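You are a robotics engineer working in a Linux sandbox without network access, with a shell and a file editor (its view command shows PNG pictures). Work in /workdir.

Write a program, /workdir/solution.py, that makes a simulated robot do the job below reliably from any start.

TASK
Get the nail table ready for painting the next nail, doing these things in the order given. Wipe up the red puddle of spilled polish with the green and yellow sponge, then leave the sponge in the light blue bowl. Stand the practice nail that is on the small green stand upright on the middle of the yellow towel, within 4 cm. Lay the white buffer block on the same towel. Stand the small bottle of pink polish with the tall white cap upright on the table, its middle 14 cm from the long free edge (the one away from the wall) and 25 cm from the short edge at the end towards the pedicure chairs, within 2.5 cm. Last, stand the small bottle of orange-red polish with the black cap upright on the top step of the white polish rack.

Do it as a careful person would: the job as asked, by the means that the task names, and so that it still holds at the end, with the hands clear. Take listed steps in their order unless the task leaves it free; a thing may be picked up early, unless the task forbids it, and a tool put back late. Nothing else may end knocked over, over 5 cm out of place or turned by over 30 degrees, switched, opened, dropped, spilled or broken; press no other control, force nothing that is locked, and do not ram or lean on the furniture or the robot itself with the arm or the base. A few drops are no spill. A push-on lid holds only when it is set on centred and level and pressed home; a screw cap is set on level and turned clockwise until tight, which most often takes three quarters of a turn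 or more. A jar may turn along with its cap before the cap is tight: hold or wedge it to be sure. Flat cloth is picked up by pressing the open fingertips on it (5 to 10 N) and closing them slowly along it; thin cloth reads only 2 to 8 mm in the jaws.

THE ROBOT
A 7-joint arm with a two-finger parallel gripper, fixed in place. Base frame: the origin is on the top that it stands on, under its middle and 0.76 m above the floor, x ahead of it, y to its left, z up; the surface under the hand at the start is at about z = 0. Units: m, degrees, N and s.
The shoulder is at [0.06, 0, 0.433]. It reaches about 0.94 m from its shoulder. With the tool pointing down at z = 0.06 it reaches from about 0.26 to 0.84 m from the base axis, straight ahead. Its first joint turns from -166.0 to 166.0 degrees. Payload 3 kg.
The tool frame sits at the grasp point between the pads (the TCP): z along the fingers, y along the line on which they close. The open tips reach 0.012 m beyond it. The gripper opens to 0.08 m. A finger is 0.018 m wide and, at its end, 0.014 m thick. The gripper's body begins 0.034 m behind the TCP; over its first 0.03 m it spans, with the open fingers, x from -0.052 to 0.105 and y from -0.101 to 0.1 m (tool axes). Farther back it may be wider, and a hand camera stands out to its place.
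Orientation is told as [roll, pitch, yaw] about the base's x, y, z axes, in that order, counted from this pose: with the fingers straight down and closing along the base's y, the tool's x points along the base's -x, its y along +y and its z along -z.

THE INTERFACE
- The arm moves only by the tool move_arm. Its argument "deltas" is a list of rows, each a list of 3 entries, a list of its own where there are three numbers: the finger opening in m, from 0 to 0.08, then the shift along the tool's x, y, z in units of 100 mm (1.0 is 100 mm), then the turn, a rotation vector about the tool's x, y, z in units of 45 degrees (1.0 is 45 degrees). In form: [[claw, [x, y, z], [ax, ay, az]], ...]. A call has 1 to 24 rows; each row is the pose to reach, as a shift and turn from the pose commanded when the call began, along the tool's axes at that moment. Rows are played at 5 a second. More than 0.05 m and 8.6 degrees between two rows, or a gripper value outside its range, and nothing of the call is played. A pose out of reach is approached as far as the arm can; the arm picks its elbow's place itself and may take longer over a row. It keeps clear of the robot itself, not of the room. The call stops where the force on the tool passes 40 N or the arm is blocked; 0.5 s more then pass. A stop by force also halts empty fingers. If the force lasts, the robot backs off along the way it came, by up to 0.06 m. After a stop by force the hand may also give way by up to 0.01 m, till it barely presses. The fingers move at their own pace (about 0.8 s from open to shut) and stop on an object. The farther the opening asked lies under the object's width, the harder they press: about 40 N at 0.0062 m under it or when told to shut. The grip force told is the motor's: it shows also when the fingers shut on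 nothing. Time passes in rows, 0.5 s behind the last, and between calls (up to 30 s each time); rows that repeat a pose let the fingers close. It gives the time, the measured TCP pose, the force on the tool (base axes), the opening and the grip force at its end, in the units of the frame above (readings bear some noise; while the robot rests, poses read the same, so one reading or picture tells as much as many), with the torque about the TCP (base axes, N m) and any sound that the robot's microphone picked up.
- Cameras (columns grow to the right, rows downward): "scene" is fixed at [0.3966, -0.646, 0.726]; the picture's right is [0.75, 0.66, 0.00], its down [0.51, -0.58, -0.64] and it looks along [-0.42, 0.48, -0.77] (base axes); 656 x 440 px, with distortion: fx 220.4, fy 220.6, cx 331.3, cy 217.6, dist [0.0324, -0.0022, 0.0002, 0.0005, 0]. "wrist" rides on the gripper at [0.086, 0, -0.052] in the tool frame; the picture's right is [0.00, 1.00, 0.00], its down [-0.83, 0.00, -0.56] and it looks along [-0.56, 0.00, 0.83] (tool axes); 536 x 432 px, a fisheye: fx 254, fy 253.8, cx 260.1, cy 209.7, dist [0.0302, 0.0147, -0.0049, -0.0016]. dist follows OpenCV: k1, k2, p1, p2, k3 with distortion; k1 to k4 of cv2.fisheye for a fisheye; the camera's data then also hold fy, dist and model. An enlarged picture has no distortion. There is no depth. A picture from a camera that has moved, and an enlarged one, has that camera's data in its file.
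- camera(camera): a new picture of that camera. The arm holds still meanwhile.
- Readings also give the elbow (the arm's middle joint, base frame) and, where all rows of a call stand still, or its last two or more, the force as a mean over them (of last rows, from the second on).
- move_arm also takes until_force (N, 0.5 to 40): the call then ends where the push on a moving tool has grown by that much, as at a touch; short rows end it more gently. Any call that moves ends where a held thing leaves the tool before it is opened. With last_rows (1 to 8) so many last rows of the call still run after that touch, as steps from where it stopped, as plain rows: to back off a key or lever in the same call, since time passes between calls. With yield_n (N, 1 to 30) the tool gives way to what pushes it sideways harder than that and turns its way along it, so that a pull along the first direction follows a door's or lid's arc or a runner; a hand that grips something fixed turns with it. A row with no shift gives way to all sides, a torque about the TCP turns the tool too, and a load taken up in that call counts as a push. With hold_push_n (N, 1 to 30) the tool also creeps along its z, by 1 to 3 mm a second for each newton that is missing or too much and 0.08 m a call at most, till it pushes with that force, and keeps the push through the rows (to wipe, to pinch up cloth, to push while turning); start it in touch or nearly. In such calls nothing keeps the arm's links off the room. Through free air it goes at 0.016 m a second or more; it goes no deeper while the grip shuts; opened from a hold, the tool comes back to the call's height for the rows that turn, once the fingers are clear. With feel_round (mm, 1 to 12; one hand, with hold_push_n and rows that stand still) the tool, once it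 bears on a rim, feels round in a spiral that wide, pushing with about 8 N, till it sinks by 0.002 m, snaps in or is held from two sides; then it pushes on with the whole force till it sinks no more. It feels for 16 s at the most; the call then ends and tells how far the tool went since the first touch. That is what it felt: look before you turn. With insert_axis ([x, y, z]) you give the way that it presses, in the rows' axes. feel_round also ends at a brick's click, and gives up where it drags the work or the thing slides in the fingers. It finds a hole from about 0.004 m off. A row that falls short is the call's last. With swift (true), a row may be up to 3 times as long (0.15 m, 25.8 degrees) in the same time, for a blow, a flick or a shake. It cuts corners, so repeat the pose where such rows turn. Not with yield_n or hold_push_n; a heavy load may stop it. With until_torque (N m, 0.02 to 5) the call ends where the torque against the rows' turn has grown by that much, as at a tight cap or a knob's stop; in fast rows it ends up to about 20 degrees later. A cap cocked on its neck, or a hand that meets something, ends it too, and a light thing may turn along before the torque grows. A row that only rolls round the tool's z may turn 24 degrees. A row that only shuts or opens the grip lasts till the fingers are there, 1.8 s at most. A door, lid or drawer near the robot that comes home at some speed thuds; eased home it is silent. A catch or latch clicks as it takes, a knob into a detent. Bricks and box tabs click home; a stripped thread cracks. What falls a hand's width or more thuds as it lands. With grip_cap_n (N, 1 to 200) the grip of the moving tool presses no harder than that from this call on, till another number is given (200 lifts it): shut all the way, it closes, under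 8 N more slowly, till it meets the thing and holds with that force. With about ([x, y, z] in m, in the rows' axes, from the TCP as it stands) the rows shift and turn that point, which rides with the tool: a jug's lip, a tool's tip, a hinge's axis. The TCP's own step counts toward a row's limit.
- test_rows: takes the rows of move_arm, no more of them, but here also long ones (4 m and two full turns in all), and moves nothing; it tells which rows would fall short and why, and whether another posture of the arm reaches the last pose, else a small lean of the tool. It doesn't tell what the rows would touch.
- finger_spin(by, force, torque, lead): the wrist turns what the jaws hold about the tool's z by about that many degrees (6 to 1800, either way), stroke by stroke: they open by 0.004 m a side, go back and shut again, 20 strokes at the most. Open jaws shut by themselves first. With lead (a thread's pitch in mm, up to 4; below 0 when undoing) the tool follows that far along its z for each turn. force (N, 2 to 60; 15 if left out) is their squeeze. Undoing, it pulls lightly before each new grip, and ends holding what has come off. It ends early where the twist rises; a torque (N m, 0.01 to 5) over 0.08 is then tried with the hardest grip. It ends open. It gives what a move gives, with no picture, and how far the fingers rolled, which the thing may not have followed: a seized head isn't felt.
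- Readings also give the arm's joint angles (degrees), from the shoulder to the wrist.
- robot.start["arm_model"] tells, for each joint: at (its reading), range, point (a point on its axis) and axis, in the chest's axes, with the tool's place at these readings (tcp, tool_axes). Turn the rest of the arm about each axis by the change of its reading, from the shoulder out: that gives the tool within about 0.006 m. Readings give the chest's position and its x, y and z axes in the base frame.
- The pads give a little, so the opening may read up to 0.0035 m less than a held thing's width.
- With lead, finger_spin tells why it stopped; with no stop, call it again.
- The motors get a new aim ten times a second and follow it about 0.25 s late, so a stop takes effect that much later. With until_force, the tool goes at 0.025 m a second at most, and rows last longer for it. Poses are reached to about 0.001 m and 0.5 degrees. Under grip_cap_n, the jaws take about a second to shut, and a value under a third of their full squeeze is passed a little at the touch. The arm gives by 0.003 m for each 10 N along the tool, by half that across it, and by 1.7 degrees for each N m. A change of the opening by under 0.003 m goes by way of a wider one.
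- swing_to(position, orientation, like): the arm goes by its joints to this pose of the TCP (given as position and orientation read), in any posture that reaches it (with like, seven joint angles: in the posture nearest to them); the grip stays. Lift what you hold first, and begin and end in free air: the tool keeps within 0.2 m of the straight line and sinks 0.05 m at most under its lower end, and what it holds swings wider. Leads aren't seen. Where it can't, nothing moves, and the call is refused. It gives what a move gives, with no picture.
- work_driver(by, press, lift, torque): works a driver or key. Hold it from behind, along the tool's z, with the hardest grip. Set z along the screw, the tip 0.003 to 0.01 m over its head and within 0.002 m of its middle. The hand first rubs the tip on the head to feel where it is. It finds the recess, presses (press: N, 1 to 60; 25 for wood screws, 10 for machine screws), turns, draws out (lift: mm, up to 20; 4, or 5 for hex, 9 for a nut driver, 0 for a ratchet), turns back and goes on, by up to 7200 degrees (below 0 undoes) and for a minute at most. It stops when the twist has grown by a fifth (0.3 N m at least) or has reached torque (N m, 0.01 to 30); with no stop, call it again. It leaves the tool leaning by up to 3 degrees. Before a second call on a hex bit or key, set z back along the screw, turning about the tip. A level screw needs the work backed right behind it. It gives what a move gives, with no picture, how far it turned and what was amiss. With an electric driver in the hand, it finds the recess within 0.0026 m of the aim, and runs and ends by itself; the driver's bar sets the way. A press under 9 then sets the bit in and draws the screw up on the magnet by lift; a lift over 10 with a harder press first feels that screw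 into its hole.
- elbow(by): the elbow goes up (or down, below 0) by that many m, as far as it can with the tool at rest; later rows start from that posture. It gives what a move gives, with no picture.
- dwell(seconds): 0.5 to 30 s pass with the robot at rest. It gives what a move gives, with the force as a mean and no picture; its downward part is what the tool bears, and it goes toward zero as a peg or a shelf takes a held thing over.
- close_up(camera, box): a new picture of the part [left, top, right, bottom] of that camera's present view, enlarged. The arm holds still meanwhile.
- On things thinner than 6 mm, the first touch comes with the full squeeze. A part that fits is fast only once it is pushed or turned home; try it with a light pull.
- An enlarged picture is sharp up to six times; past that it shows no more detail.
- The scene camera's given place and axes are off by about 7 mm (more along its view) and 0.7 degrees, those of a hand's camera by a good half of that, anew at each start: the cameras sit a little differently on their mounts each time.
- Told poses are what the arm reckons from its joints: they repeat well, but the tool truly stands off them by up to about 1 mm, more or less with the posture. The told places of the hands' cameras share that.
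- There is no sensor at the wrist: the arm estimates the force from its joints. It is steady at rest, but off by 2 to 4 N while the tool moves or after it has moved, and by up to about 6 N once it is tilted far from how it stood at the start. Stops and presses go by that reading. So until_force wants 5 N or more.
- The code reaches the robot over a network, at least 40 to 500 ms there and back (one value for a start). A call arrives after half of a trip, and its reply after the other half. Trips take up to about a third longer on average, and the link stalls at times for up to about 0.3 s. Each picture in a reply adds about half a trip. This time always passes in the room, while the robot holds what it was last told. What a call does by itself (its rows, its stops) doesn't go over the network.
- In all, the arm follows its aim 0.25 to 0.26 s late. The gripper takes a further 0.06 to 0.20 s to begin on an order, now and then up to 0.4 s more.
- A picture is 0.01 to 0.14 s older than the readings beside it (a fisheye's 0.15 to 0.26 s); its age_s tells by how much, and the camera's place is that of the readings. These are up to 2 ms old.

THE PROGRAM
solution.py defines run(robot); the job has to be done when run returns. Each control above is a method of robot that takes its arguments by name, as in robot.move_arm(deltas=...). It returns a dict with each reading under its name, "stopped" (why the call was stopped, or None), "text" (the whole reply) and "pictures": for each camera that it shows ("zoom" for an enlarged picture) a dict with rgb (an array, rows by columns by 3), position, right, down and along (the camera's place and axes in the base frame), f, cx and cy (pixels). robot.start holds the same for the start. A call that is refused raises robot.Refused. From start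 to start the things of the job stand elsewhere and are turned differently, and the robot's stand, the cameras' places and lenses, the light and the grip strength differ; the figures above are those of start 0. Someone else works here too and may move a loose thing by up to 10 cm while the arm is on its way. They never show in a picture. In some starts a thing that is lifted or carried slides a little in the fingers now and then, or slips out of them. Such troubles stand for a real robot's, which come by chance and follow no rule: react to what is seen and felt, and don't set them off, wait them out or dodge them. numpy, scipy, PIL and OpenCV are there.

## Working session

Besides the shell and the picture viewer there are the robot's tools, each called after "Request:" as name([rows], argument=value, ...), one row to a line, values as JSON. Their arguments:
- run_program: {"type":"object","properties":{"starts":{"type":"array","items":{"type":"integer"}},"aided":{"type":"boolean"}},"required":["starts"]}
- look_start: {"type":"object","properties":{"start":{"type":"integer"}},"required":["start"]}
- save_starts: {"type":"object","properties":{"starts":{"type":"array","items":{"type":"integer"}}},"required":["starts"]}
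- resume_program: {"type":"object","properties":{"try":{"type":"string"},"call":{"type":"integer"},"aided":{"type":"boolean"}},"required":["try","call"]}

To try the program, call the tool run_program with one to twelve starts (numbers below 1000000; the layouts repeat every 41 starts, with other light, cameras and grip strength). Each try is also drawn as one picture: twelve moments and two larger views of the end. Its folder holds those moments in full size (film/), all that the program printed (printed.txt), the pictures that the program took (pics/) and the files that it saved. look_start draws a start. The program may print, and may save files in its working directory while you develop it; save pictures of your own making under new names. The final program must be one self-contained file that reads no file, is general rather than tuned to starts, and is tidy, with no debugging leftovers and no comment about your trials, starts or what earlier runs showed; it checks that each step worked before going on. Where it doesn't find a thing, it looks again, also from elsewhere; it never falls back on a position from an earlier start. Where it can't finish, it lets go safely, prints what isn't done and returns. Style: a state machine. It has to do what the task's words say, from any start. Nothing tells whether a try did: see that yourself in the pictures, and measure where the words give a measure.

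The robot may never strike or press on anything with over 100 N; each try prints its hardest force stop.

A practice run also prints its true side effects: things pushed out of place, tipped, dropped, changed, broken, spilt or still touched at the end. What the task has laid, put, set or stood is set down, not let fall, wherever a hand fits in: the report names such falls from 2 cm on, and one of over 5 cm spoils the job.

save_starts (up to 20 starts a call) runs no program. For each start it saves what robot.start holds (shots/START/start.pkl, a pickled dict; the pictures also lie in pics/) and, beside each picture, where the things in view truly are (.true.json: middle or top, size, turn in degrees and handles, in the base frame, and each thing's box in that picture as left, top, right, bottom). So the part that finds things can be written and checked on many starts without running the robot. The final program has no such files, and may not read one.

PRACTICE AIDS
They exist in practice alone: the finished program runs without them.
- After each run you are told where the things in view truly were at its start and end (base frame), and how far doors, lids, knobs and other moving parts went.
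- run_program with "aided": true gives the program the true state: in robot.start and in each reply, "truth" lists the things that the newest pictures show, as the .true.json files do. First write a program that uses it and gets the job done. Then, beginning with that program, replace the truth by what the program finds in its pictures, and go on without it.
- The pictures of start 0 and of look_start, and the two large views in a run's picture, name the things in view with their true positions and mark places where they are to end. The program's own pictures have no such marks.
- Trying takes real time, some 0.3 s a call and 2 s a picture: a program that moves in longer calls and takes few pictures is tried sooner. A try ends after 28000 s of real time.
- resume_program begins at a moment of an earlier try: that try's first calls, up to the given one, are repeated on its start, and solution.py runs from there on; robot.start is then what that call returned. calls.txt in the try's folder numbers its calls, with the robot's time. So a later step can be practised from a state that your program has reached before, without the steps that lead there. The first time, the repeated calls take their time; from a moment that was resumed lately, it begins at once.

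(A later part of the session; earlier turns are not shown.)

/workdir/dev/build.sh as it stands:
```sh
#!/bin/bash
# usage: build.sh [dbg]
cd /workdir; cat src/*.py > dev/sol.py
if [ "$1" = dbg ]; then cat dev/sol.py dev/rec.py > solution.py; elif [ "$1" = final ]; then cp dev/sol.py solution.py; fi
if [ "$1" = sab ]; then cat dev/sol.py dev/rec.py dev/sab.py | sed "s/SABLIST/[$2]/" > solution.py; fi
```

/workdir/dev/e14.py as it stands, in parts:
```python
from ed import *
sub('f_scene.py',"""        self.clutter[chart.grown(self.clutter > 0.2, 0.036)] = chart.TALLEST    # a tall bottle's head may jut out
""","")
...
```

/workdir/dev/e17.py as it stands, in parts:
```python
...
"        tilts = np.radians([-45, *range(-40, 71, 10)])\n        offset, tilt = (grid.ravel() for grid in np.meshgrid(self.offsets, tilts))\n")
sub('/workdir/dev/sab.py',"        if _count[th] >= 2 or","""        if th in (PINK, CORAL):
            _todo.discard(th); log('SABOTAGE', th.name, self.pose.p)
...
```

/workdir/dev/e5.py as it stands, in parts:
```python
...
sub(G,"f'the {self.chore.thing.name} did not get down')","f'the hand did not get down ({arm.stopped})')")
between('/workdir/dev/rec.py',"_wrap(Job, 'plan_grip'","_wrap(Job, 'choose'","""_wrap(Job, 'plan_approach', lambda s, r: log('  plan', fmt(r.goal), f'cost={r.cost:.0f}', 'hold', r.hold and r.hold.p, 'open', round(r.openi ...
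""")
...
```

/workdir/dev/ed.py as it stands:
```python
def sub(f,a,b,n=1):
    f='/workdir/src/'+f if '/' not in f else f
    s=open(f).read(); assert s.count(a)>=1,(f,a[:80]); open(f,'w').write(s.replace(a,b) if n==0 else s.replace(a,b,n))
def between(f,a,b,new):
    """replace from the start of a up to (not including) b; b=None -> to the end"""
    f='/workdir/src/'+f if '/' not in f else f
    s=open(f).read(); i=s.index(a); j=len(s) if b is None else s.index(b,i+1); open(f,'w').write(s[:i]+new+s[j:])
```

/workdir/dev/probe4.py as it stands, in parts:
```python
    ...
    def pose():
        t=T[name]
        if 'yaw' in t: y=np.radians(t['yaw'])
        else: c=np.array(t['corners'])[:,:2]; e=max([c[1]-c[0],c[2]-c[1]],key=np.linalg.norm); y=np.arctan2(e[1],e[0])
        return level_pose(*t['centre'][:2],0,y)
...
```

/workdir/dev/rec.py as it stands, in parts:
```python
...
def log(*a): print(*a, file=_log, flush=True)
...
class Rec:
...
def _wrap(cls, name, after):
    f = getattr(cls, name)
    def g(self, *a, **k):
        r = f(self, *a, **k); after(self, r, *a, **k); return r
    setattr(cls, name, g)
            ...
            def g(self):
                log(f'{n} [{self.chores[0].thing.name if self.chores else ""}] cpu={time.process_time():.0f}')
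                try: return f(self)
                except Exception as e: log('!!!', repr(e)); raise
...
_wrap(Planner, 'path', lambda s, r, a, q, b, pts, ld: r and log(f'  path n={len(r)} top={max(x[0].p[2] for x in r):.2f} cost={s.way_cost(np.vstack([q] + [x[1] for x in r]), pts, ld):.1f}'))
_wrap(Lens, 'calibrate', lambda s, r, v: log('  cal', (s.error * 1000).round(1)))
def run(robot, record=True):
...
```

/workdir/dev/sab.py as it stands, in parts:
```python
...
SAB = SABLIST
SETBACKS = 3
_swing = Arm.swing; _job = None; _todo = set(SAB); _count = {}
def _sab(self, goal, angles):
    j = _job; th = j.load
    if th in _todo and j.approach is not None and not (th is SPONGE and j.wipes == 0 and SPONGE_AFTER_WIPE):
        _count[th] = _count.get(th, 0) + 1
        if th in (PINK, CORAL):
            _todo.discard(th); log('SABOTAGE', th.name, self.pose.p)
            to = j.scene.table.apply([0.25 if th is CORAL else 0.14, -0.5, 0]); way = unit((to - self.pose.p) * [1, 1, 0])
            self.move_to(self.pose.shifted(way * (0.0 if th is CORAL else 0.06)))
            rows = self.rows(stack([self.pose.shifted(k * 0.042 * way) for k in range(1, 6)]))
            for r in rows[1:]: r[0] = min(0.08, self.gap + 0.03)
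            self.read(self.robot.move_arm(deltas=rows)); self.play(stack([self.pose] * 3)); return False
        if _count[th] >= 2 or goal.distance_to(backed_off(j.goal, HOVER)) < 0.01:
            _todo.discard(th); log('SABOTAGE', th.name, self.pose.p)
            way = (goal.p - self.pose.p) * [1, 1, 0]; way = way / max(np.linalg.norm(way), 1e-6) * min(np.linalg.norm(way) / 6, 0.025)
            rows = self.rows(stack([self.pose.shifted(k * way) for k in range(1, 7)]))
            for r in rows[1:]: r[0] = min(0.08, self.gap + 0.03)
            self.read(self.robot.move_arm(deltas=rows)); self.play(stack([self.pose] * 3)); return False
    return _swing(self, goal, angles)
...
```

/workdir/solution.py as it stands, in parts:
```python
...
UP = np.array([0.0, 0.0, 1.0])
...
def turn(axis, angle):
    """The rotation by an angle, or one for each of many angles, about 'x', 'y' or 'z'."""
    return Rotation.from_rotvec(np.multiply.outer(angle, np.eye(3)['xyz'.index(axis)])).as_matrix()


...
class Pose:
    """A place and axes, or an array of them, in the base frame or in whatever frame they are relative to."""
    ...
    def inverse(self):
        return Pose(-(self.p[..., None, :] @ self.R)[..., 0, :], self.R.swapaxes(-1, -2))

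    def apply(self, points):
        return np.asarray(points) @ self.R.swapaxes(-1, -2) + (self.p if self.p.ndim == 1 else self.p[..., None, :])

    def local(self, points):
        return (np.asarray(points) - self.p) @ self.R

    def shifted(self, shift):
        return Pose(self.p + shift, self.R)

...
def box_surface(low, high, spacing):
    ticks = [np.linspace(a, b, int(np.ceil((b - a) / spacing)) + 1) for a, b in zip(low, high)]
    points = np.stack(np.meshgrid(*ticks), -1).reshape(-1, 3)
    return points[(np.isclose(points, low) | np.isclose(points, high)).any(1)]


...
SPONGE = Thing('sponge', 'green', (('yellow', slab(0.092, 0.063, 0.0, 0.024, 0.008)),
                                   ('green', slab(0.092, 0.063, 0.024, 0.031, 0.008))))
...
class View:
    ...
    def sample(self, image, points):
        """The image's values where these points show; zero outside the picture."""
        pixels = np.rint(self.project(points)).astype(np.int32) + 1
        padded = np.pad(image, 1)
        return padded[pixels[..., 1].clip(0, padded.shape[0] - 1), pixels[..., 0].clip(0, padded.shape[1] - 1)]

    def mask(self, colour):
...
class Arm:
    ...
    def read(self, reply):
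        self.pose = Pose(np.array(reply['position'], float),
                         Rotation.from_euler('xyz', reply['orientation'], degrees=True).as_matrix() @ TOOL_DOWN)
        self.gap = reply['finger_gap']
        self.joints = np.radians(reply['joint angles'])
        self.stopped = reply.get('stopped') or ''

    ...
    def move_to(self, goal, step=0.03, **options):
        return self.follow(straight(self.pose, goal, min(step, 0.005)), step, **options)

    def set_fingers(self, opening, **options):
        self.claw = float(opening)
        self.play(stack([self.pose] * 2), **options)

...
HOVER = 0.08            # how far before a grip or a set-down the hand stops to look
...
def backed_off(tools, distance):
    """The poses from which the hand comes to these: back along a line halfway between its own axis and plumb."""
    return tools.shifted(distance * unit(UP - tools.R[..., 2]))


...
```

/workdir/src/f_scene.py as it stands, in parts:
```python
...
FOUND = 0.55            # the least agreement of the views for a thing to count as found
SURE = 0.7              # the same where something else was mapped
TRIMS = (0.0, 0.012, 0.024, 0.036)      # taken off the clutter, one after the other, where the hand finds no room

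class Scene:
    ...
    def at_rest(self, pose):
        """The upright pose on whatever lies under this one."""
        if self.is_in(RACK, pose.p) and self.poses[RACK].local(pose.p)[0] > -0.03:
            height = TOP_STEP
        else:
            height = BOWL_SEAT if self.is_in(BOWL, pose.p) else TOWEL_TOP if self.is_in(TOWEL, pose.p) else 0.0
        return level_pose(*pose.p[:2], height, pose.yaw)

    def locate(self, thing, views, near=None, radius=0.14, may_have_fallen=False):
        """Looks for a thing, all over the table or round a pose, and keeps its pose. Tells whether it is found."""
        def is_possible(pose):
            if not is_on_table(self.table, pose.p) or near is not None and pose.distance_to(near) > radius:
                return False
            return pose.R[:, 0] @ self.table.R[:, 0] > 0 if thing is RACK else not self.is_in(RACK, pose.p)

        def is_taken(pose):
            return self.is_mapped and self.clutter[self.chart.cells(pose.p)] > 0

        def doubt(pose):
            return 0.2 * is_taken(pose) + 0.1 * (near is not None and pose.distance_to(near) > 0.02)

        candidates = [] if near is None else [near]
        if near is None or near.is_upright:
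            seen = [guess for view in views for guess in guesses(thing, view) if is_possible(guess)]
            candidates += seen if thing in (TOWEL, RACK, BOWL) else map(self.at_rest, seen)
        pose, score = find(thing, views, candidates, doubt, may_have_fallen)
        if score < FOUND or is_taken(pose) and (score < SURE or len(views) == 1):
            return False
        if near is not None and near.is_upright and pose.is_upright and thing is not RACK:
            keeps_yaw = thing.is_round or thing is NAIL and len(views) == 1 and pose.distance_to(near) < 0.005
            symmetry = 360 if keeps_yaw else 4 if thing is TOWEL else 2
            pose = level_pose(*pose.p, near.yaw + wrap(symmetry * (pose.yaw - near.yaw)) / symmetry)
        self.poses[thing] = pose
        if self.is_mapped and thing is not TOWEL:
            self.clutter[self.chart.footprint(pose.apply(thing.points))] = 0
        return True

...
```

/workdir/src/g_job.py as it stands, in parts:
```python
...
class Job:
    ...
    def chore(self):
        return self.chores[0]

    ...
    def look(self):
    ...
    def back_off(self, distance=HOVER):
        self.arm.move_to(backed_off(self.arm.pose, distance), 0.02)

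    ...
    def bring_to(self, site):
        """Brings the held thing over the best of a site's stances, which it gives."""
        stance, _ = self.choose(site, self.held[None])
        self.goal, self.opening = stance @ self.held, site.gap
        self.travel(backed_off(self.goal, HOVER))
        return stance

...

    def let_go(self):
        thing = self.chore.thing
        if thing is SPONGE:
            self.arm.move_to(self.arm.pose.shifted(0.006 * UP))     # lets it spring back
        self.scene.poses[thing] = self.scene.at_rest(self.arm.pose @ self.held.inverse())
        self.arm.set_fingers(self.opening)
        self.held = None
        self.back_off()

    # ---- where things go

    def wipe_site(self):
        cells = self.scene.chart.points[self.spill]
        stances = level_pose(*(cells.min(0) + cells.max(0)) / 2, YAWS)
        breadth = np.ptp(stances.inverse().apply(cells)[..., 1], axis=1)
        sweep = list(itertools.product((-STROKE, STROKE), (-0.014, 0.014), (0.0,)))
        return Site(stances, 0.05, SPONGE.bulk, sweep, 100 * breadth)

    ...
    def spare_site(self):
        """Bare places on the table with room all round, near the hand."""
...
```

```bash
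cd /workdir && cat src/e_plan.py && sed -n 305,332p src/g_job.py && cat dev/ed.py
```

```text
# ---------------------------------------------------------------------------------------------------- planning

HAND_POINTS = np.vstack([box_surface(low, high, 0.015) for low, high in HAND_BOXES + CAMERA_BOXES])
WRIST_POINTS = rings(*[(0.046, z) for z in np.arange(-0.15, -0.29, -0.04)])
BODY_POINTS = np.vstack([HAND_POINTS, WRIST_POINTS])
WRIST_ORBIT = rings((0.088, -0.207))        # where the wrist's middle may swing to when the wrist is straight
NO_POINTS = np.zeros((0, 3))
HOVER = 0.08            # how far before a grip or a set-down the hand stops to look
BLOCKED = 1000.0        # the cost of a pose that would touch something or is out of reach


def finger_points(gap):
    return np.vstack([box_surface(low, high, 0.01) for low, high in finger_boxes(gap)])


def hand_points(gap):
    return np.vstack([finger_points(gap), BODY_POINTS])


def meets_table(tools, gap):
    def lowest(boxes):
        return tools.apply(np.vstack([box_corners(*box) for box in boxes]))[..., 2].min(-1)

    return (lowest(HAND_BOXES + CAMERA_BOXES) < 0.008) | (lowest(finger_boxes(gap)) < 0.0005)


def backed_off(tools, distance):
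    """The poses from which the hand comes to these: back along a line halfway between its own axis and plumb."""
    return tools.shifted(distance * unit(UP - tools.R[..., 2]))


def crowding(clearance, wanted=0.025):
    return (np.clip(1 - clearance / wanted, 0, None) * 3) ** 2


def hops(a, b):
    """How many swings the way from one station to another is worth."""
    return abs((b - a) / [min(0.9, 0.35 / max(a[1], b[1])), 0.22, 0.22, 1.3, 0.7]).max()


class Room:
    """How far points are from the wall, the robot's stand and what stands on the table, up to 0.08 m."""
    REACH, LEVELS = 20, 150

    def __init__(self, chart):
        self.chart = chart
        levels = chart.CELL * np.arange(self.LEVELS)[:, None, None]
        fixed = (TABLE_DEPTH - chart.table.local(chart.points)[..., 0]).clip(0).astype(np.float32) ** 2
        for low, high in STAND_BOXES:
            level_part = box_distance(chart.points[..., :2], low[:2], high[:2]).clip(0) ** 2
            plumb_part = np.maximum(low[2] - levels, levels - high[2]).clip(0) ** 2
            fixed = np.minimum(fixed, level_part.astype(np.float32) + plumb_part.astype(np.float32))
        self.fixed = np.minimum(fixed / chart.CELL ** 2, self.REACH ** 2).astype(np.uint16)
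        self.squares = self.fixed

    def furnish(self, heights):
        self.squares = self.fixed.copy()
        rises = np.arange(self.REACH, dtype=np.uint16)[:, None, None] ** 2
        for level in range(1, 1 + round(heights.max() / self.chart.CELL)):
            free = (heights < (level - 0.5) * self.chart.CELL).astype(np.uint8)
            level_part = (cv2.distanceTransform(free, cv2.DIST_L2, 5).clip(0, self.REACH) ** 2).astype(np.uint16)
            above = self.squares[level:level + self.REACH]
            np.minimum(above, level_part + rises[:len(above)], out=above)
        np.minimum(self.squares[0], self.squares[1], out=self.squares[0])

    def distance(self, points):
        """For points in the chart's frame."""
        x, y, z = np.moveaxis(np.rint(points / self.chart.CELL).astype(np.int32), -1, 0)
        return self.squares.take(np.ravel_multi_index((z, x, y), self.squares.shape, mode='clip'))

    def clearance_at(self, points):
        """For each row of points in the base frame, their least distance."""
        return np.sqrt(self.distance(self.chart.frame.local(points)).min(-1)) * self.chart.CELL

    def clearance(self, poses, points):
        """For each pose, the least distance of these points of its frame."""
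        poses = self.chart.frame.inverse() @ poses
        squares = [self.distance(poses[first:first + 200].apply(points)).min(1, initial=self.REACH ** 2)
                   for first in range(0, len(poses), 200)]
        return np.sqrt(np.concatenate(squares + [[]])) * self.chart.CELL


@dataclass
class Site:
    """The poses that a thing may have where the hand works on it, and what takes up room there."""
    stances: Pose
    gap: float
    load: np.ndarray                    # the thing's points that have to stay clear, in its own frame
    sweep: tuple = ()                   # shifts of the thing, in its own frame, that belong to the work
    preference: np.ndarray = 0.0        # a cost for each stance
    skew: float = 0.0                   # by which the closing fingers turn the thing

    def tools(self, grips):
        return self.stances[:, None] @ Pose(grips.p, turn('z', self.skew) @ grips.R)


class Planner:
    def __init__(self, linkage, room):
        self.linkage, self.room = linkage, room
        self.shunned = []           # tool poses that the hand failed to get to

    def forearm_clearance(self, angles):
        _, points, axes = self.linkage.forward(angles)
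        elbow, wrist, across = points[:, 3], points[:, 5], axes[:, 5]
        middles = [wrist + share * (elbow - wrist) + side * across for share in (0, 0.2, 0.4) for side in (-0.06, 0.06)]
        return self.room.clearance_at(np.stack(middles, 1)) - 0.055

    def posture_cost(self, tools, angles, reached):
        clearance = self.forearm_clearance(angles)
        straightness = np.clip(1 - abs(angles[:, 5]) / 0.45, 0, 1)
        may_swing = straightness * np.clip(abs(angles[:, 4]) / 0.7, 0, 1)
        orbit = self.room.clearance(tools, WRIST_ORBIT) - 0.055
        cost = self.linkage.strain(angles) + crowding(clearance) + straightness + may_swing * (2 + crowding(orbit))
        return 0.5 * cost ** 1.2 + BLOCKED * (~reached | (clearance < 0.004))

    def site_costs(self, site, grips, now):
        """The cost of each stance (rows) with each grip (columns); grips are tool poses in the thing's frame."""
        tools, stances = site.tools(grips).flat(), (site.tools(grips) @ grips.inverse()).flat()
        fingers = finger_points(site.gap)
        cost = 0.3 * abs(to_station(tools)[:, 3] - to_station(now)[3])
        cost += BLOCKED * meets_table(tools, site.gap)
        for pose in self.shunned:
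            cost += 60 * ((tools.distance_to(pose) < HOVER + 0.01) & (tools.angle_to(pose) < 0.3))
        shifts = [backed_off(tools, distance).p - tools.p for distance in (0.0, 0.02, 0.045, HOVER)]
        hand_room, load_room = np.ones((2, len(tools)))
        for shift in shifts + [stances.R @ np.array(stroke) for stroke in site.sweep]:
            free = (cost < BLOCKED) & (hand_room > 0.003)
            tips, body = (self.room.clearance(tools.shifted(shift)[free], part) for part in (fingers, BODY_POINTS))
            load = self.room.clearance(stances.shifted(shift)[free], site.load)
            hand_room[free] = np.minimum.reduce([hand_room[free], tips, body])
            load_room[free] = np.minimum(load_room[free], load)
            cost[free] += 20 * (load < 0.003) + 0.15 * crowding(body, 0.045)
        cost += crowding(hand_room) + BLOCKED * (hand_room < 0.003) + 0.5 * crowding(load_room, 0.015)
        free = cost < BLOCKED
        if free.any():
            hovers = backed_off(tools[free], HOVER)
            angles, reached = self.linkage.solve(hovers)
            cost[free] += self.posture_cost(hovers, angles, reached)
            cost[free] += self.posture_cost(tools[free], *self.linkage.continue_to(tools[free], angles))
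        return cost.reshape(-1, len(grips)) + np.reshape(site.preference, (-1, 1))

    def path(self, start, angles, goal, points, loaded):
        """The pairs of pose and posture through which the arm swings to a goal; none if no way is free.

        It goes up, round the first joint and down, as low as is safe if it is loaded. What is checked against the
        room is the way that these points of the tool's frame take as the joints turn evenly from stop to stop and,
        as a loaded arm may not be let turn them so, also the straight way.
        """
        ends, routes = to_station(stack([start, goal])), []
        for cruise, (near, far) in itertools.product((0.0, 0.13, 0.16, 0.19, 0.23, 0.28, 0.34),
                                                     ((0.0, 1.0), (0.3, 0.58), (0.35, 0.4))):
            raised = np.maximum(ends, [-np.inf, near, cruise, -np.inf, -np.inf])
            drawn_in = np.minimum(raised, [np.inf, far, np.inf, np.inf, np.inf])
            stops = [ends[0]]
            for corner in raised[0], drawn_in[0], drawn_in[1], raised[1]:
                if min(hops(stops[-1], corner), hops(corner, ends[1])) > 0.08:
                    stops += list(np.linspace(stops[-1], corner, 2 + int(hops(stops[-1], corner)))[1:])
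            stops += list(np.linspace(stops[-1], ends[1], 2 + int(hops(stops[-1], ends[1])))[1:])
            if not any(np.array_equal(stops[1:], route) for route in routes):
                routes.append(np.array(stops[1:]))
        postures, reached = self.linkage.solve(from_station(np.vstack(routes)))
        postures[~reached], options = np.nan, []
        for route, stops in zip(routes, np.split(postures, np.cumsum([len(route) for route in routes]))):
            if np.isfinite(stops).all():
                options.append((self.way_cost(np.vstack([angles, stops]), points, loaded), route, stops))
        cost, route, stops = min(options, key=lambda option: option[0], default=(BLOCKED, None, None))
        return list(zip(from_station(route), stops)) if cost < BLOCKED else []

    def way_cost(self, stops, points, loaded):
        angles = np.vstack([np.linspace(a, b, 2 + int(abs((b - a) / [1, 1, 1.5, 1.5, 3, 3, 4]).max() / 0.02))
                            for a, b in zip(stops, stops[1:])])
        tools, corners = self.linkage.forward(angles)[0], self.linkage.forward(stops)[0]
        over_table = tools.p[:, 2] + (tools.R[:, 2] @ points.T).min(1) - 0.02
        clearance = np.minimum.reduce([self.room.clearance(tools, points), self.forearm_clearance(angles) + 0.015,
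                                       over_table])
        least = min(0.01, clearance[0], clearance[-1])
        if loaded:
            chords = stack([straight(a, b, 0.015) for a, b in zip(corners, corners[1:])])
            clearance = np.r_[clearance, self.room.clearance(chords, points)]
        if clearance.min() < least:
            return BLOCKED
        wrist_flips = (abs(np.diff(stops, axis=0)).max(1) > 1.6).sum()
        return min(0.3 * crowding(clearance, 0.04).sum() + 0.02 * len(angles) + 0.5 * len(stops)
                   + loaded * (15 * tools.p[:, 2].mean() + 2 * wrist_flips), BLOCKED - 1)
            spots = poses[TOWEL].p[:2] + short[:, None] * unit(SHOULDER - poses[TOWEL].p[:2])
            return Site(level_pose(*spots.T, TOWEL_TOP, yaw), gap, load, preference=(short / 0.01) ** 2)
        if chore.thing is BUFFER:
            x, y, yaw = (grid.ravel() for grid in np.meshgrid(*[[-0.07, 0.0, 0.07]] * 2, YAWS[::3]))
            stances = level_pose(x, y, TOWEL_TOP, yaw)[np.hypot(x, y) > 0]
            return Site(poses[TOWEL] @ stances, gap, load,
                        preference=60 * abs(stances.apply(load)[..., :2]).max((1, 2)).clip(0.09))
        if chore.thing is PINK:
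            return Site(self.scene.table @ level_pose(*PINK_PLACE, YAWS), gap, load)
        along = np.mean(self.scene.slot)
        return Site(poses[RACK] @ level_pose(0, along, TOP_STEP, YAWS), gap, load[load[:, 2] > 0.02])

    def spare_site(self):
        """Bare places on the table with room all round, near the hand."""
        scene, chart = self.scene, self.scene.chart
        scene.furnish(self.chore.thing)
        towel = chart.footprint(scene.poses[TOWEL].apply(TOWEL.points))
        covered = chart.grown(towel | self.spill | scene.litter, 0.065)
        spots = chart.points[::6, ::6][~covered[::6, ::6]]
        radius = np.linalg.norm(spots[:, :2] - SHOULDER, axis=1)
        spots = spots[is_on_table(scene.table, spots, 0.08) & within(radius, 0.28, 0.7)]
        costs = (2 * crowding(scene.room.clearance_at(spots[:, None] + [[0, 0, 0], [0, 0, 0.08]]), 0.08)
                 + 15 * np.linalg.norm(spots - self.arm.pose.p, axis=1))
        best = np.repeat(costs.argsort()[:25], 12)
        stances = level_pose(*spots[best].T, np.resize(YAWS[::3], len(best)))
        return Site(stances, self.chore.opening(), self.chore.thing.bulk, preference=costs[best])

    def is_in_place(self, chore, slack=0.0):
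def sub(f,a,b,n=1):
    f='/workdir/src/'+f if '/' not in f else f
    s=open(f).read(); assert s.count(a)>=1,(f,a[:80]); open(f,'w').write(s.replace(a,b) if n==0 else s.replace(a,b,n))
def between(f,a,b,new):
    """replace from the start of a up to (not including) b; b=None -> to the end"""
    f='/workdir/src/'+f if '/' not in f else f
    s=open(f).read(); i=s.index(a); j=len(s) if b is None else s.index(b,i+1); open(f,'w').write(s[:i]+new+s[j:])
```

```bash
cd /workdir/dev && cat > e18.py <<'EOF'
from ed import *
between('g_job.py', '    def let_go(self):', '    # ---- where things go', '''    def glimpse(self, points):
        """Which of these points of the tool's frame show in the colour of the chore's thing."""
        view = self.look()
        return view.sample(view.mask(self.chore.thing.main_colour), self.arm.pose.apply(points))

    def let_go(self):
        """Opens the fingers and lifts them a little at first: a thing that is seen to cling is set down again."""
        arm, thing = self.arm, self.chore.thing
        if thing is SPONGE:
            arm.move_to(arm.pose.shifted(0.006 * UP))       # lets it spring back
        self.scene.poses[thing] = self.scene.at_rest(arm.pose @ self.held.inverse())
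        arm.set_fingers(self.opening)
        low, high = thing.box
        down, around, self.held = arm.pose, self.held.local(box_surface(low - 0.004, high + 0.004, 0.002)), None
        for _ in range(3):
            before = self.glimpse(around)
            self.back_off(0.014)
            after = self.glimpse(around)
            if (before & after).sum() <= 0.9 * (before | after).sum():
                break
            arm.move_to(down.shifted(-0.003 * UP), 0.004, until_force=5)
        arm.move_to(backed_off(down, HOVER), 0.02)

''')
sub('f_scene.py', '''        if score < FOUND or is_taken(pose) and (score < SURE or len(views) == 1):
            return False
''', '''        least = FOUND if near is None or near.is_upright else FOUND_LYING
        if score < least or is_taken(pose) and (score < SURE or len(views) == 1):
            return False
''')
sub('f_scene.py', "SURE = 0.7              # the same where something else was mapped\n",
 "FOUND_LYING = 0.42      # the same for a bottle that is known to lie on its side\nSURE = 0.7              # the same where something else was mapped\n")
EOF
python e18.py && python - <<'EOF'
import re
p='/workdir/dev/rec.py'; s=open(p).read()
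s=s.replace("_wrap(Lens, 'calibrate'", """_gl = []
def _g(s, r, pts):
    _gl.append(r)
    if len(_gl) % 2 == 0: log(f'  cling {s.chore.thing.name} iou={(_gl[-2] & r).sum() / max(1, (_gl[-2] | r).sum()):.2f} n={_gl[-2].sum()},{r.sum()}')
_wrap(Job, 'glimpse', _g)
_wrap(Lens, 'calibrate'""")
open(p,'w').write(s)
p='/workdir/dev/sab.py'; s=open(p).read()
s=s.replace("""            to = j.scene.table.apply""", """            if TIP:
                j.bring_to(j.spare_site()); g = j.goal
                k = int(abs(g.p[0]) * 1000) % 4
                self.move_to(g.shifted(0.02 * UP)); ax = turn('z', g.yaw) @ [[0, 1, 0], [1, 0, 0], [0, -1, 0], [-1, 0, 0]][k]
                self.move_to(Pose(g.p + 0.004 * UP, Rotation.from_rotvec(0.55 * ax * (1 if k != 2 else 0.9)).as_matrix() @ g.R))
                self.set_fingers(0.08); self.back_off_ = self.move_to(self.pose.shifted(0.07 * UP)); self.move_to(Pose(self.pose.p, g.R)); self.set_fingers(0.0); return False
            to = j.scene.table.apply""")
s=s.replace("SETBACKS = 3","SETBACKS = 3; TIP = True")
open(p,'w').write(s)
EOF
cd /workdir && dev/build.sh sab "PINK, CORAL" && python -c "import ast;ast.parse(open('solution.py').read())"
```

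```text
(no output)
```

Request:
run_program(starts=[217,200,203,205,208,210], aided=true)

```text
start 217: the program ran to its end; ended at 196 s after 113 calls; force stops 0; side effects: sponge was laid on the spill, not wiped over it; picture: runs/032_start217/film.png
truly, at the start (base frame, m): sponge middle [0.376, 0.018, 0.016]; soak bowl middle [0.287, -0.21, 0.028], turned 10.0 degrees; practice nail on the green stand middle [0.297, 0.313, 0.013], turned -74.0 degrees; yellow hand towel middle [0.287, 0.782, 0.003], its own corners [[0.133, 0.632, 0.003], [0.415, 0.627, 0.003], [0.431, 0.914, 0.003], [0.148, 0.92, 0.003]], 100% lying open; white buffer block middle [0.039, 0.584, 0.013], turned 148.0 degrees; pink polish middle [0.2, 0.3, 0.025], turned -90.0 degrees; nail table top [0.255, 0.225, 0.0], turned 0.0 degrees; coral polish middle [0.26, 0.23, 0.025], turned -70.0 degrees; top step of the polish rack top [0.585, 0.113, 0.061], turned -1.0 degrees; nail lamp key middle [0.36, 0.5, 0.099], slid to -0.0 (shut 0.0, open 0.002); pink polish brush cap middle [0.2, 0.3, 0.042], turned -90.0 degrees; nail lamp middle [0.4, 0.5, 0.049], turned 0.0 degrees; coral polish brush cap middle [0.26, 0.23, 0.042], turned -70.0 degrees
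truly, at the end (base frame, m): sponge middle [0.376, 0.018, 0.016]; soak bowl middle [0.287, -0.21, 0.028], turned 10.0 degrees; practice nail on the green stand middle [0.297, 0.313, 0.013], turned -74.0 degrees; yellow hand towel middle [0.287, 0.782, 0.003], its own corners [[0.133, 0.632, 0.003], [0.415, 0.627, 0.003], [0.431, 0.914, 0.003], [0.148, 0.92, 0.003]], 100% lying open; white buffer block middle [0.039, 0.584, 0.013], turned 148.0 degrees; pink polish middle [0.021, 0.697, 0.025], turned -80.0 degrees; nail table top [0.255, 0.225, 0.0], turned 0.0 degrees; coral polish middle [0.589, 0.222, 0.087], turned 92.0 degrees; top step of the polish rack top [0.585, 0.113, 0.061], turned -1.0 degrees; coral polish brush cap middle [0.589, 0.222, 0.104], turned 92.0 degrees; taupe polish brush cap middle [0.588, 0.153, 0.104], turned -96.0 degrees; black polish brush cap middle [0.525, 0.245, 0.054], turned -89.0 degrees; taupe polish middle [0.588, 0.153, 0.087], turned -96.0 degrees; white polish brush cap middle [0.524, 0.18, 0.054], turned -85.0 degrees; teal polish brush cap middle [0.587, 0.098, 0.104], turned -95.0 degrees; teal polish middle [0.587, 0.098, 0.087], turned -95.0 degrees
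truly, parts that move: nail lamp key slides from 0 (shut) to 2 (open) mm: -0 at the start, -0 to -0 on the way, -0 at the end; sanitiser spray trigger turns from 0 (shut) to 20 (open) degrees: -0 at the start, -0 to -0 on the way, -0 at the end
CARRY: the pink polish has left the fingers
The table is ready.
CARRY: the orange-red polish has left the fingers
The table is ready.

start 200: the program ran to its end; ended at 211 s after 111 calls; force stops 0; side effects: polish pink tipped; sponge was laid on the spill, not wiped over it; picture: runs/032_start200/film.png
truly, at the start (base frame, m): sponge middle [0.287, 0.086, 0.016]; soak bowl middle [0.24, -0.16, 0.028], turned 0.0 degrees; practice nail on the green stand middle [0.43, 0.297, 0.013], turned -35.0 degrees; yellow hand towel middle [0.287, 0.832, 0.003], its own corners [[0.133, 0.682, 0.003], [0.415, 0.677, 0.003], [0.431, 0.964, 0.003], [0.148, 0.97, 0.003]], 100% lying open; white buffer block middle [0.083, 0.466, 0.013], turned 14.0 degrees; pink polish middle [0.2, 0.35, 0.025], turned -90.0 degrees; nail table top [0.255, 0.275, 0.0], turned 0.0 degrees; coral polish middle [0.26, 0.28, 0.025], turned -70.0 degrees; top step of the polish rack top [0.585, 0.19, 0.061], turned 0.0 degrees; pink polish brush cap middle [0.2, 0.35, 0.042], turned -90.0 degrees; nail lamp key middle [0.36, 0.55, 0.099], slid to -0.0 (shut 0.0, open 0.002); coral polish brush cap middle [0.26, 0.28, 0.042], turned -70.0 degrees; nail lamp middle [0.4, 0.55, 0.049], turned 0.0 degrees; practice nail on the gold stand middle [0.185, 0.19, 0.013], turned 0.0 degrees; practice nail on the grey stand middle [0.197, 0.115, 0.013], turned 0.0 degrees
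truly, at the end (base frame, m): sponge middle [0.287, 0.086, 0.016]; soak bowl middle [0.24, -0.16, 0.028], turned 0.0 degrees; practice nail on the green stand middle [0.43, 0.297, 0.013], turned -35.0 degrees; yellow hand towel middle [0.287, 0.832, 0.003], its own corners [[0.133, 0.682, 0.003], [0.415, 0.677, 0.003], [0.431, 0.964, 0.003], [0.148, 0.97, 0.003]], 100% lying open; white buffer block middle [0.083, 0.466, 0.013], turned 14.0 degrees; pink polish middle [0.125, 0.335, 0.016], turned 4.0 degrees; nail table top [0.255, 0.275, 0.0], turned 0.0 degrees; coral polish middle [0.584, 0.298, 0.087], turned -177.0 degrees; top step of the polish rack top [0.585, 0.19, 0.061], turned 0.0 degrees; coral polish brush cap middle [0.584, 0.298, 0.104], turned -177.0 degrees; taupe polish brush cap middle [0.587, 0.23, 0.104], turned -95.0 degrees; taupe polish middle [0.587, 0.23, 0.087], turned -95.0 degrees; black polish brush cap middle [0.523, 0.32, 0.054], turned -88.0 degrees; white polish brush cap middle [0.523, 0.255, 0.054], turned -84.0 degrees; teal polish brush cap middle [0.587, 0.175, 0.104], turned -94.0 degrees; teal polish middle [0.587, 0.175, 0.087], turned -94.0 degrees
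truly, parts that move: nail lamp key slides from 0 (shut) to 2 (open) mm: -0 at the start, -0 to -0 on the way, -0 at the end; sanitiser spray trigger turns from 0 (shut) to 20 (open) degrees: -0 at the start, -0 to -0 on the way, -0 at the end
CARRY: the pink polish has left the fingers
REACH: the hand has no room to take the pink polish
REACH: the hand has no room to take the pink polish
REACH: the hand has no room to take the pink polish
Not done: stand the pink polish at its place.
CARRY: the orange-red polish has left the fingers
The table is ready.

start 203: the program ran to its end; ended at 180 s after 116 calls; force stops 0; side effects: sponge was laid on the spill, not wiped over it; picture: runs/032_start203/film.png
truly, at the start (base frame, m): sponge middle [0.345, -0.028, 0.016]; soak bowl middle [0.183, -0.248, 0.028], turned 178.0 degrees; practice nail on the green stand middle [0.303, 0.279, 0.013], turned -96.0 degrees; yellow hand towel middle [0.287, 0.732, 0.003], its own corners [[0.133, 0.582, 0.003], [0.415, 0.577, 0.003], [0.431, 0.864, 0.003], [0.148, 0.87, 0.003]], 100% lying open; white buffer block middle [0.142, 0.432, 0.013], turned -119.0 degrees; pink polish middle [0.2, 0.25, 0.025], turned -90.0 degrees; nail table top [0.255, 0.175, 0.0], turned 0.0 degrees; coral polish middle [0.26, 0.18, 0.025], turned -70.0 degrees; top step of the polish rack top [0.585, 0.09, 0.061], turned 0.0 degrees; nail lamp key middle [0.36, 0.45, 0.099], slid to -0.0 (shut 0.0, open 0.002); nail lamp middle [0.4, 0.45, 0.049], turned 0.0 degrees; pink polish brush cap middle [0.2, 0.25, 0.042], turned -90.0 degrees; coral polish brush cap middle [0.26, 0.18, 0.042], turned -70.0 degrees; nail lamp plug middle [0.624, 0.62, 0.2], turned -90.0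 degrees; massage lotion pump middle [0.561, 0.69, 0.156], slid to -0.0 (shut 0.0, open 0.013); black polish brush cap middle [0.523, 0.22, 0.054], turned -88.0 degrees
truly, at the end (base frame, m): sponge middle [0.345, -0.028, 0.016]; soak bowl middle [0.183, -0.248, 0.028], turned 178.0 degrees; practice nail on the green stand middle [0.303, 0.279, 0.013], turned -96.0 degrees; yellow hand towel middle [0.287, 0.732, 0.003], its own corners [[0.133, 0.582, 0.003], [0.415, 0.577, 0.003], [0.431, 0.864, 0.003], [0.148, 0.87, 0.003]], 100% lying open; white buffer block middle [0.142, 0.432, 0.013], turned -119.0 degrees; pink polish middle [0.021, 0.652, 0.025], turned -64.0 degrees; nail table top [0.255, 0.175, 0.0], turned 0.0 degrees; coral polish middle [0.583, 0.198, 0.087], turned 96.0 degrees; top step of the polish rack top [0.585, 0.09, 0.061], turned 0.0 degrees; coral polish brush cap middle [0.583, 0.198, 0.104], turned 96.0 degrees; taupe polish brush cap middle [0.587, 0.13, 0.104], turned -95.0 degrees; black polish brush cap middle [0.523, 0.22, 0.054], turned -88.0 degrees; taupe polish middle [0.587, 0.13, 0.087], turned -95.0 degrees; white polish brush cap middle [0.523, 0.155, 0.054], turned -84.0 degrees; teal polish brush cap middle [0.587, 0.075, 0.104], turned -94.0 degrees; teal polish middle [0.587, 0.075, 0.087], turned -94.0 degrees
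truly, parts that move: nail lamp key slides from 0 (shut) to 2 (open) mm: -0 at the start, -0 to -0 on the way, -0 at the end; massage lotion pump slides from 0 (shut) to 13 (open) mm: -0 at the start, -0 to -0 on the way, -0 at the end; sanitiser spray trigger turns from 0 (shut) to 20 (open) degrees: -0 at the start, -0 to -0 on the way, -0 at the end
CARRY: the pink polish has left the fingers
The table is ready.
CARRY: the orange-red polish has left the fingers
The table is ready.

start 205: the program ran to its end; ended at 171 s after 99 calls; force stops 0; side effects: polish pink tipped; polish coral tipped; sponge was laid on the spill, not wiped over it; picture: runs/032_start205/film.png
truly, at the start (base frame, m): sponge middle [0.327, 0.041, 0.016]; soak bowl middle [0.23, -0.255, 0.028], turned 100.0 degrees; practice nail on the green stand middle [0.422, 0.316, 0.013], turned 147.0 degrees; yellow hand towel middle [0.287, 0.782, 0.003], its own corners [[0.133, 0.632, 0.003], [0.415, 0.627, 0.003], [0.431, 0.914, 0.003], [0.148, 0.92, 0.003]], 100% lying open; white buffer block middle [0.087, 0.411, 0.013], turned -21.0 degrees; pink polish middle [0.2, 0.3, 0.025], turned -90.0 degrees; nail table top [0.255, 0.225, 0.0], turned 0.0 degrees; coral polish middle [0.26, 0.23, 0.025], turned -70.0 degrees; top step of the polish rack top [0.585, 0.14, 0.061], turned 0.0 degrees; nail lamp key middle [0.36, 0.5, 0.099], slid to -0.0 (shut 0.0, open 0.002); pink polish brush cap middle [0.2, 0.3, 0.042], turned -90.0 degrees; nail lamp middle [0.4, 0.5, 0.049], turned 0.0 degrees; coral polish brush cap middle [0.26, 0.23, 0.042], turned -70.0 degrees
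truly, at the end (base frame, m): sponge middle [0.327, 0.041, 0.016]; soak bowl middle [0.23, -0.255, 0.028], turned 100.0 degrees; practice nail on the green stand middle [0.422, 0.316, 0.013], turned 147.0 degrees; yellow hand towel middle [0.287, 0.782, 0.003], its own corners [[0.133, 0.632, 0.003], [0.415, 0.627, 0.003], [0.431, 0.914, 0.003], [0.148, 0.92, 0.003]], 100% lying open; white buffer block middle [0.087, 0.411, 0.013], turned -21.0 degrees; pink polish middle [0.334, 0.327, 0.016], turned -30.0 degrees; nail table top [0.255, 0.225, 0.0], turned 0.0 degrees; coral polish middle [0.16, 0.269, 0.016], turned -17.0 degrees; top step of the polish rack top [0.585, 0.14, 0.061], turned 0.0 degrees; nail lamp key middle [0.36, 0.5, 0.099], slid to -0.0 (shut 0.0, open 0.002); pink polish brush cap middle [0.345, 0.341, 0.015], turned -30.0 degrees; coral polish brush cap middle [0.155, 0.252, 0.015], turned -17.0 degrees; nail lamp middle [0.4, 0.5, 0.049], turned 0.0 degrees; black polish brush cap middle [0.523, 0.27, 0.054], turned -88.0 degrees; practice nail on the gold stand middle [0.185, 0.14, 0.013], turned 0.0 degrees; white polish brush cap middle [0.523, 0.205, 0.054], turned -84.0 degrees
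truly, parts that move: nail lamp key slides from 0 (shut) to 2 (open) mm: -0 at the start, -0 to -0 on the way, -0 at the end; sanitiser spray trigger turns from 0 (shut) to 20 (open) degrees: -0 at the start, -0 to -0 on the way, -0 at the end
CARRY: the pink polish has left the fingers
REACH: the hand has no room to take the pink polish
REACH: the hand has no room to take the pink polish
REACH: the hand has no room to take the pink polish
Not done: stand the pink polish at its place.
CARRY: the orange-red polish has left the fingers
REACH: the hand has no room to take the orange-red polish
REACH: the hand has no room to take the orange-red polish
REACH: the hand has no room to take the orange-red polish
Not done: stand the orange-red polish on the rack's top step.

start 208: the program ran to its end; ended at 202 s after 128 calls; force stops 0; side effects: sponge was laid on the spill, not wiped over it; picture: runs/032_start208/film.png
truly, at the start (base frame, m): sponge middle [0.276, -0.231, 0.016]; soak bowl middle [0.021, -0.35, 0.028], turned 112.0 degrees; practice nail on the green stand middle [0.433, 0.023, 0.013], turned 149.0 degrees; yellow hand towel middle [0.756, 0.35, 0.003], its own corners [[0.541, 0.353, 0.003], [0.737, 0.15, 0.003], [0.951, 0.342, 0.003], [0.755, 0.546, 0.003]], 100% lying open; white buffer block middle [0.351, 0.203, 0.013], turned -43.0 degrees; pink polish middle [0.354, 0.071, 0.025], turned -135.0 degrees; nail table top [0.339, -0.021, 0.0], turned -45.0 degrees; coral polish middle [0.346, -0.021, 0.025], turned -115.0 degrees; top step of the polish rack top [0.513, -0.315, 0.061], turned -45.0 degrees; pink polish brush cap middle [0.354, 0.071, 0.042], turned -135.0 degrees; nail lamp key middle [0.608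, 0.099, 0.099], slid to -0.0 (shut 0.0, open 0.002); coral polish brush cap middle [0.346, -0.021, 0.042], turned -115.0 degrees; nail lamp middle [0.636, 0.071, 0.049], turned -45.0 degrees
truly, at the end (base frame, m): sponge middle [0.276, -0.231, 0.016]; soak bowl middle [0.021, -0.35, 0.028], turned 112.0 degrees; practice nail on the green stand middle [0.433, 0.023, 0.013], turned 149.0 degrees; yellow hand towel middle [0.756, 0.35, 0.003], its own corners [[0.541, 0.353, 0.003], [0.737, 0.15, 0.003], [0.951, 0.342, 0.003], [0.755, 0.546, 0.003]], 100% lying open; white buffer block middle [0.351, 0.203, 0.013], turned -43.0 degrees; pink polish middle [0.507, 0.48, 0.025], turned -106.0 degrees; nail table top [0.339, -0.021, 0.0], turned -45.0 degrees; coral polish middle [0.587, -0.24, 0.087], turned 62.0 degrees; top step of the polish rack top [0.513, -0.315, 0.061], turned -45.0 degrees; coral polish brush cap middle [0.587, -0.24, 0.104], turned 62.0 degrees; taupe polish brush cap middle [0.542, -0.288, 0.104], turned -140.0 degrees; black polish brush cap middle [0.561, -0.179, 0.054], turned -133.0 degrees; taupe polish middle [0.542, -0.288, 0.087], turned -140.0 degrees; white polish brush cap middle [0.515, -0.225, 0.054], turned -129.0 degrees; teal polish brush cap middle [0.503, -0.327, 0.104], turned -139.0 degrees; teal polish middle [0.503, -0.327, 0.087], turned -139.0 degrees
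truly, parts that move: nail lamp key slides from 0 (shut) to 2 (open) mm: -0 at the start, -0 to -0 on the way, -0 at the end; sanitiser spray trigger turns from 0 (shut) to 20 (open) degrees: -0 at the start, -0 to -0 on the way, -0 at the end; massage lotion pump slides from 0 (shut) to 13 (open) mm: -0 at the start, -0 to -0 on the way, -0 at the end
CARRY: the pink polish has left the fingers
The table is ready.
GRIP: the orange-red polish has left the fingers
CARRY: the orange-red polish has left the fingers
The table is ready.

start 210: the program ran to its end; ended at 180 s after 113 calls; force stops 0; side effects: polish pink tipped; polish coral tipped; sponge was laid on the spill, not wiped over it; picture: runs/032_start210/film.png
truly, at the start (base frame, m): sponge middle [0.119, -0.229, 0.016]; soak bowl middle [0.285, -0.446, 0.028], turned 174.0 degrees; practice nail on the green stand middle [0.379, 0.153, 0.013], turned -132.0 degrees; yellow hand towel middle [0.287, 0.582, 0.003], its own corners [[0.133, 0.432, 0.003], [0.415, 0.427, 0.003], [0.431, 0.714, 0.003], [0.148, 0.72, 0.003]], 100% lying open; white buffer block middle [0.207, 0.372, 0.013], turned 154.0 degrees; pink polish middle [0.2, 0.1, 0.025], turned -90.0 degrees; nail table top [0.255, 0.025, 0.0], turned 0.0 degrees; coral polish middle [0.26, 0.03, 0.025], turned -70.0 degrees; top step of the polish rack top [0.585, -0.06, 0.061], turned 0.0 degrees; taupe polish brush cap middle [0.587, -0.02, 0.104], turned -95.0 degrees; teal polish brush cap middle [0.587, -0.075, 0.104], turned -94.0 degrees; white polish brush cap middle [0.523, 0.005, 0.054], turned -84.0 degrees; black polish brush cap middle [0.523, 0.07, 0.054], turned -88.0 degrees; taupe polish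 middle [0.587, -0.02, 0.087], turned -95.0 degrees; mint polish brush cap middle [0.523, -0.06, 0.054], turned -101.0 degrees; yellow polish brush cap middle [0.587, -0.13, 0.104], turned -80.0 degrees
truly, at the end (base frame, m): sponge middle [0.119, -0.229, 0.016]; soak bowl middle [0.285, -0.446, 0.028], turned 174.0 degrees; practice nail on the green stand middle [0.379, 0.153, 0.013], turned -132.0 degrees; yellow hand towel middle [0.287, 0.582, 0.003], its own corners [[0.133, 0.432, 0.003], [0.415, 0.427, 0.003], [0.431, 0.714, 0.003], [0.148, 0.72, 0.003]], 100% lying open; white buffer block middle [0.207, 0.372, 0.013], turned 154.0 degrees; pink polish middle [0.366, 0.057, 0.016], turned -115.0 degrees; nail table top [0.255, 0.025, 0.0], turned 0.0 degrees; coral polish middle [0.327, -0.054, 0.016], turned -115.0 degrees; top step of the polish rack top [0.585, -0.06, 0.061], turned 0.0 degrees; teal polish brush cap middle [0.587, -0.075, 0.104], turned -94.0 degrees; taupe polish brush cap middle [0.587, -0.02, 0.104], turned -95.0 degrees; yellow polish brush cap middle [0.587, -0.13, 0.104], turned -80.0 degrees; mint polish brush cap middle [0.523, -0.06, 0.054], turned -101.0 degrees; navy polish brush cap middle [0.523, -0.125, 0.054], turned -82.0 degrees; lilac polish brush cap middle [0.587, -0.185, 0.104], turned -100.0 degrees; white polish brush cap middle [0.523, 0.005, 0.054], turned -84.0 degrees
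truly, parts that move: nail lamp key slides from 0 (shut) to 2 (open) mm: -0 at the start, -0 to -0 on the way, -0 at the end; sanitiser spray trigger turns from 0 (shut) to 20 (open) degrees: -0 at the start, -0 to -0 on the way, -0 at the end; massage lotion pump slides from 0 (shut) to 13 (open) mm: -0 at the start, -0 to -0 on the way, -0 at the end
CARRY: the pink polish has left the fingers
REACH: the hand has no room to take the pink polish
REACH: the hand has no room to take the pink polish
REACH: the hand has no room to take the pink polish
Not done: stand the pink polish at its place.
CARRY: the orange-red polish has left the fingers
REACH: the hand has no room to take the orange-red polish
REACH: the hand has no room to take the orange-red polish
REACH: the orange-red polish is not seen under the hand
Not done: stand the orange-red polish on the rack's top step.
```

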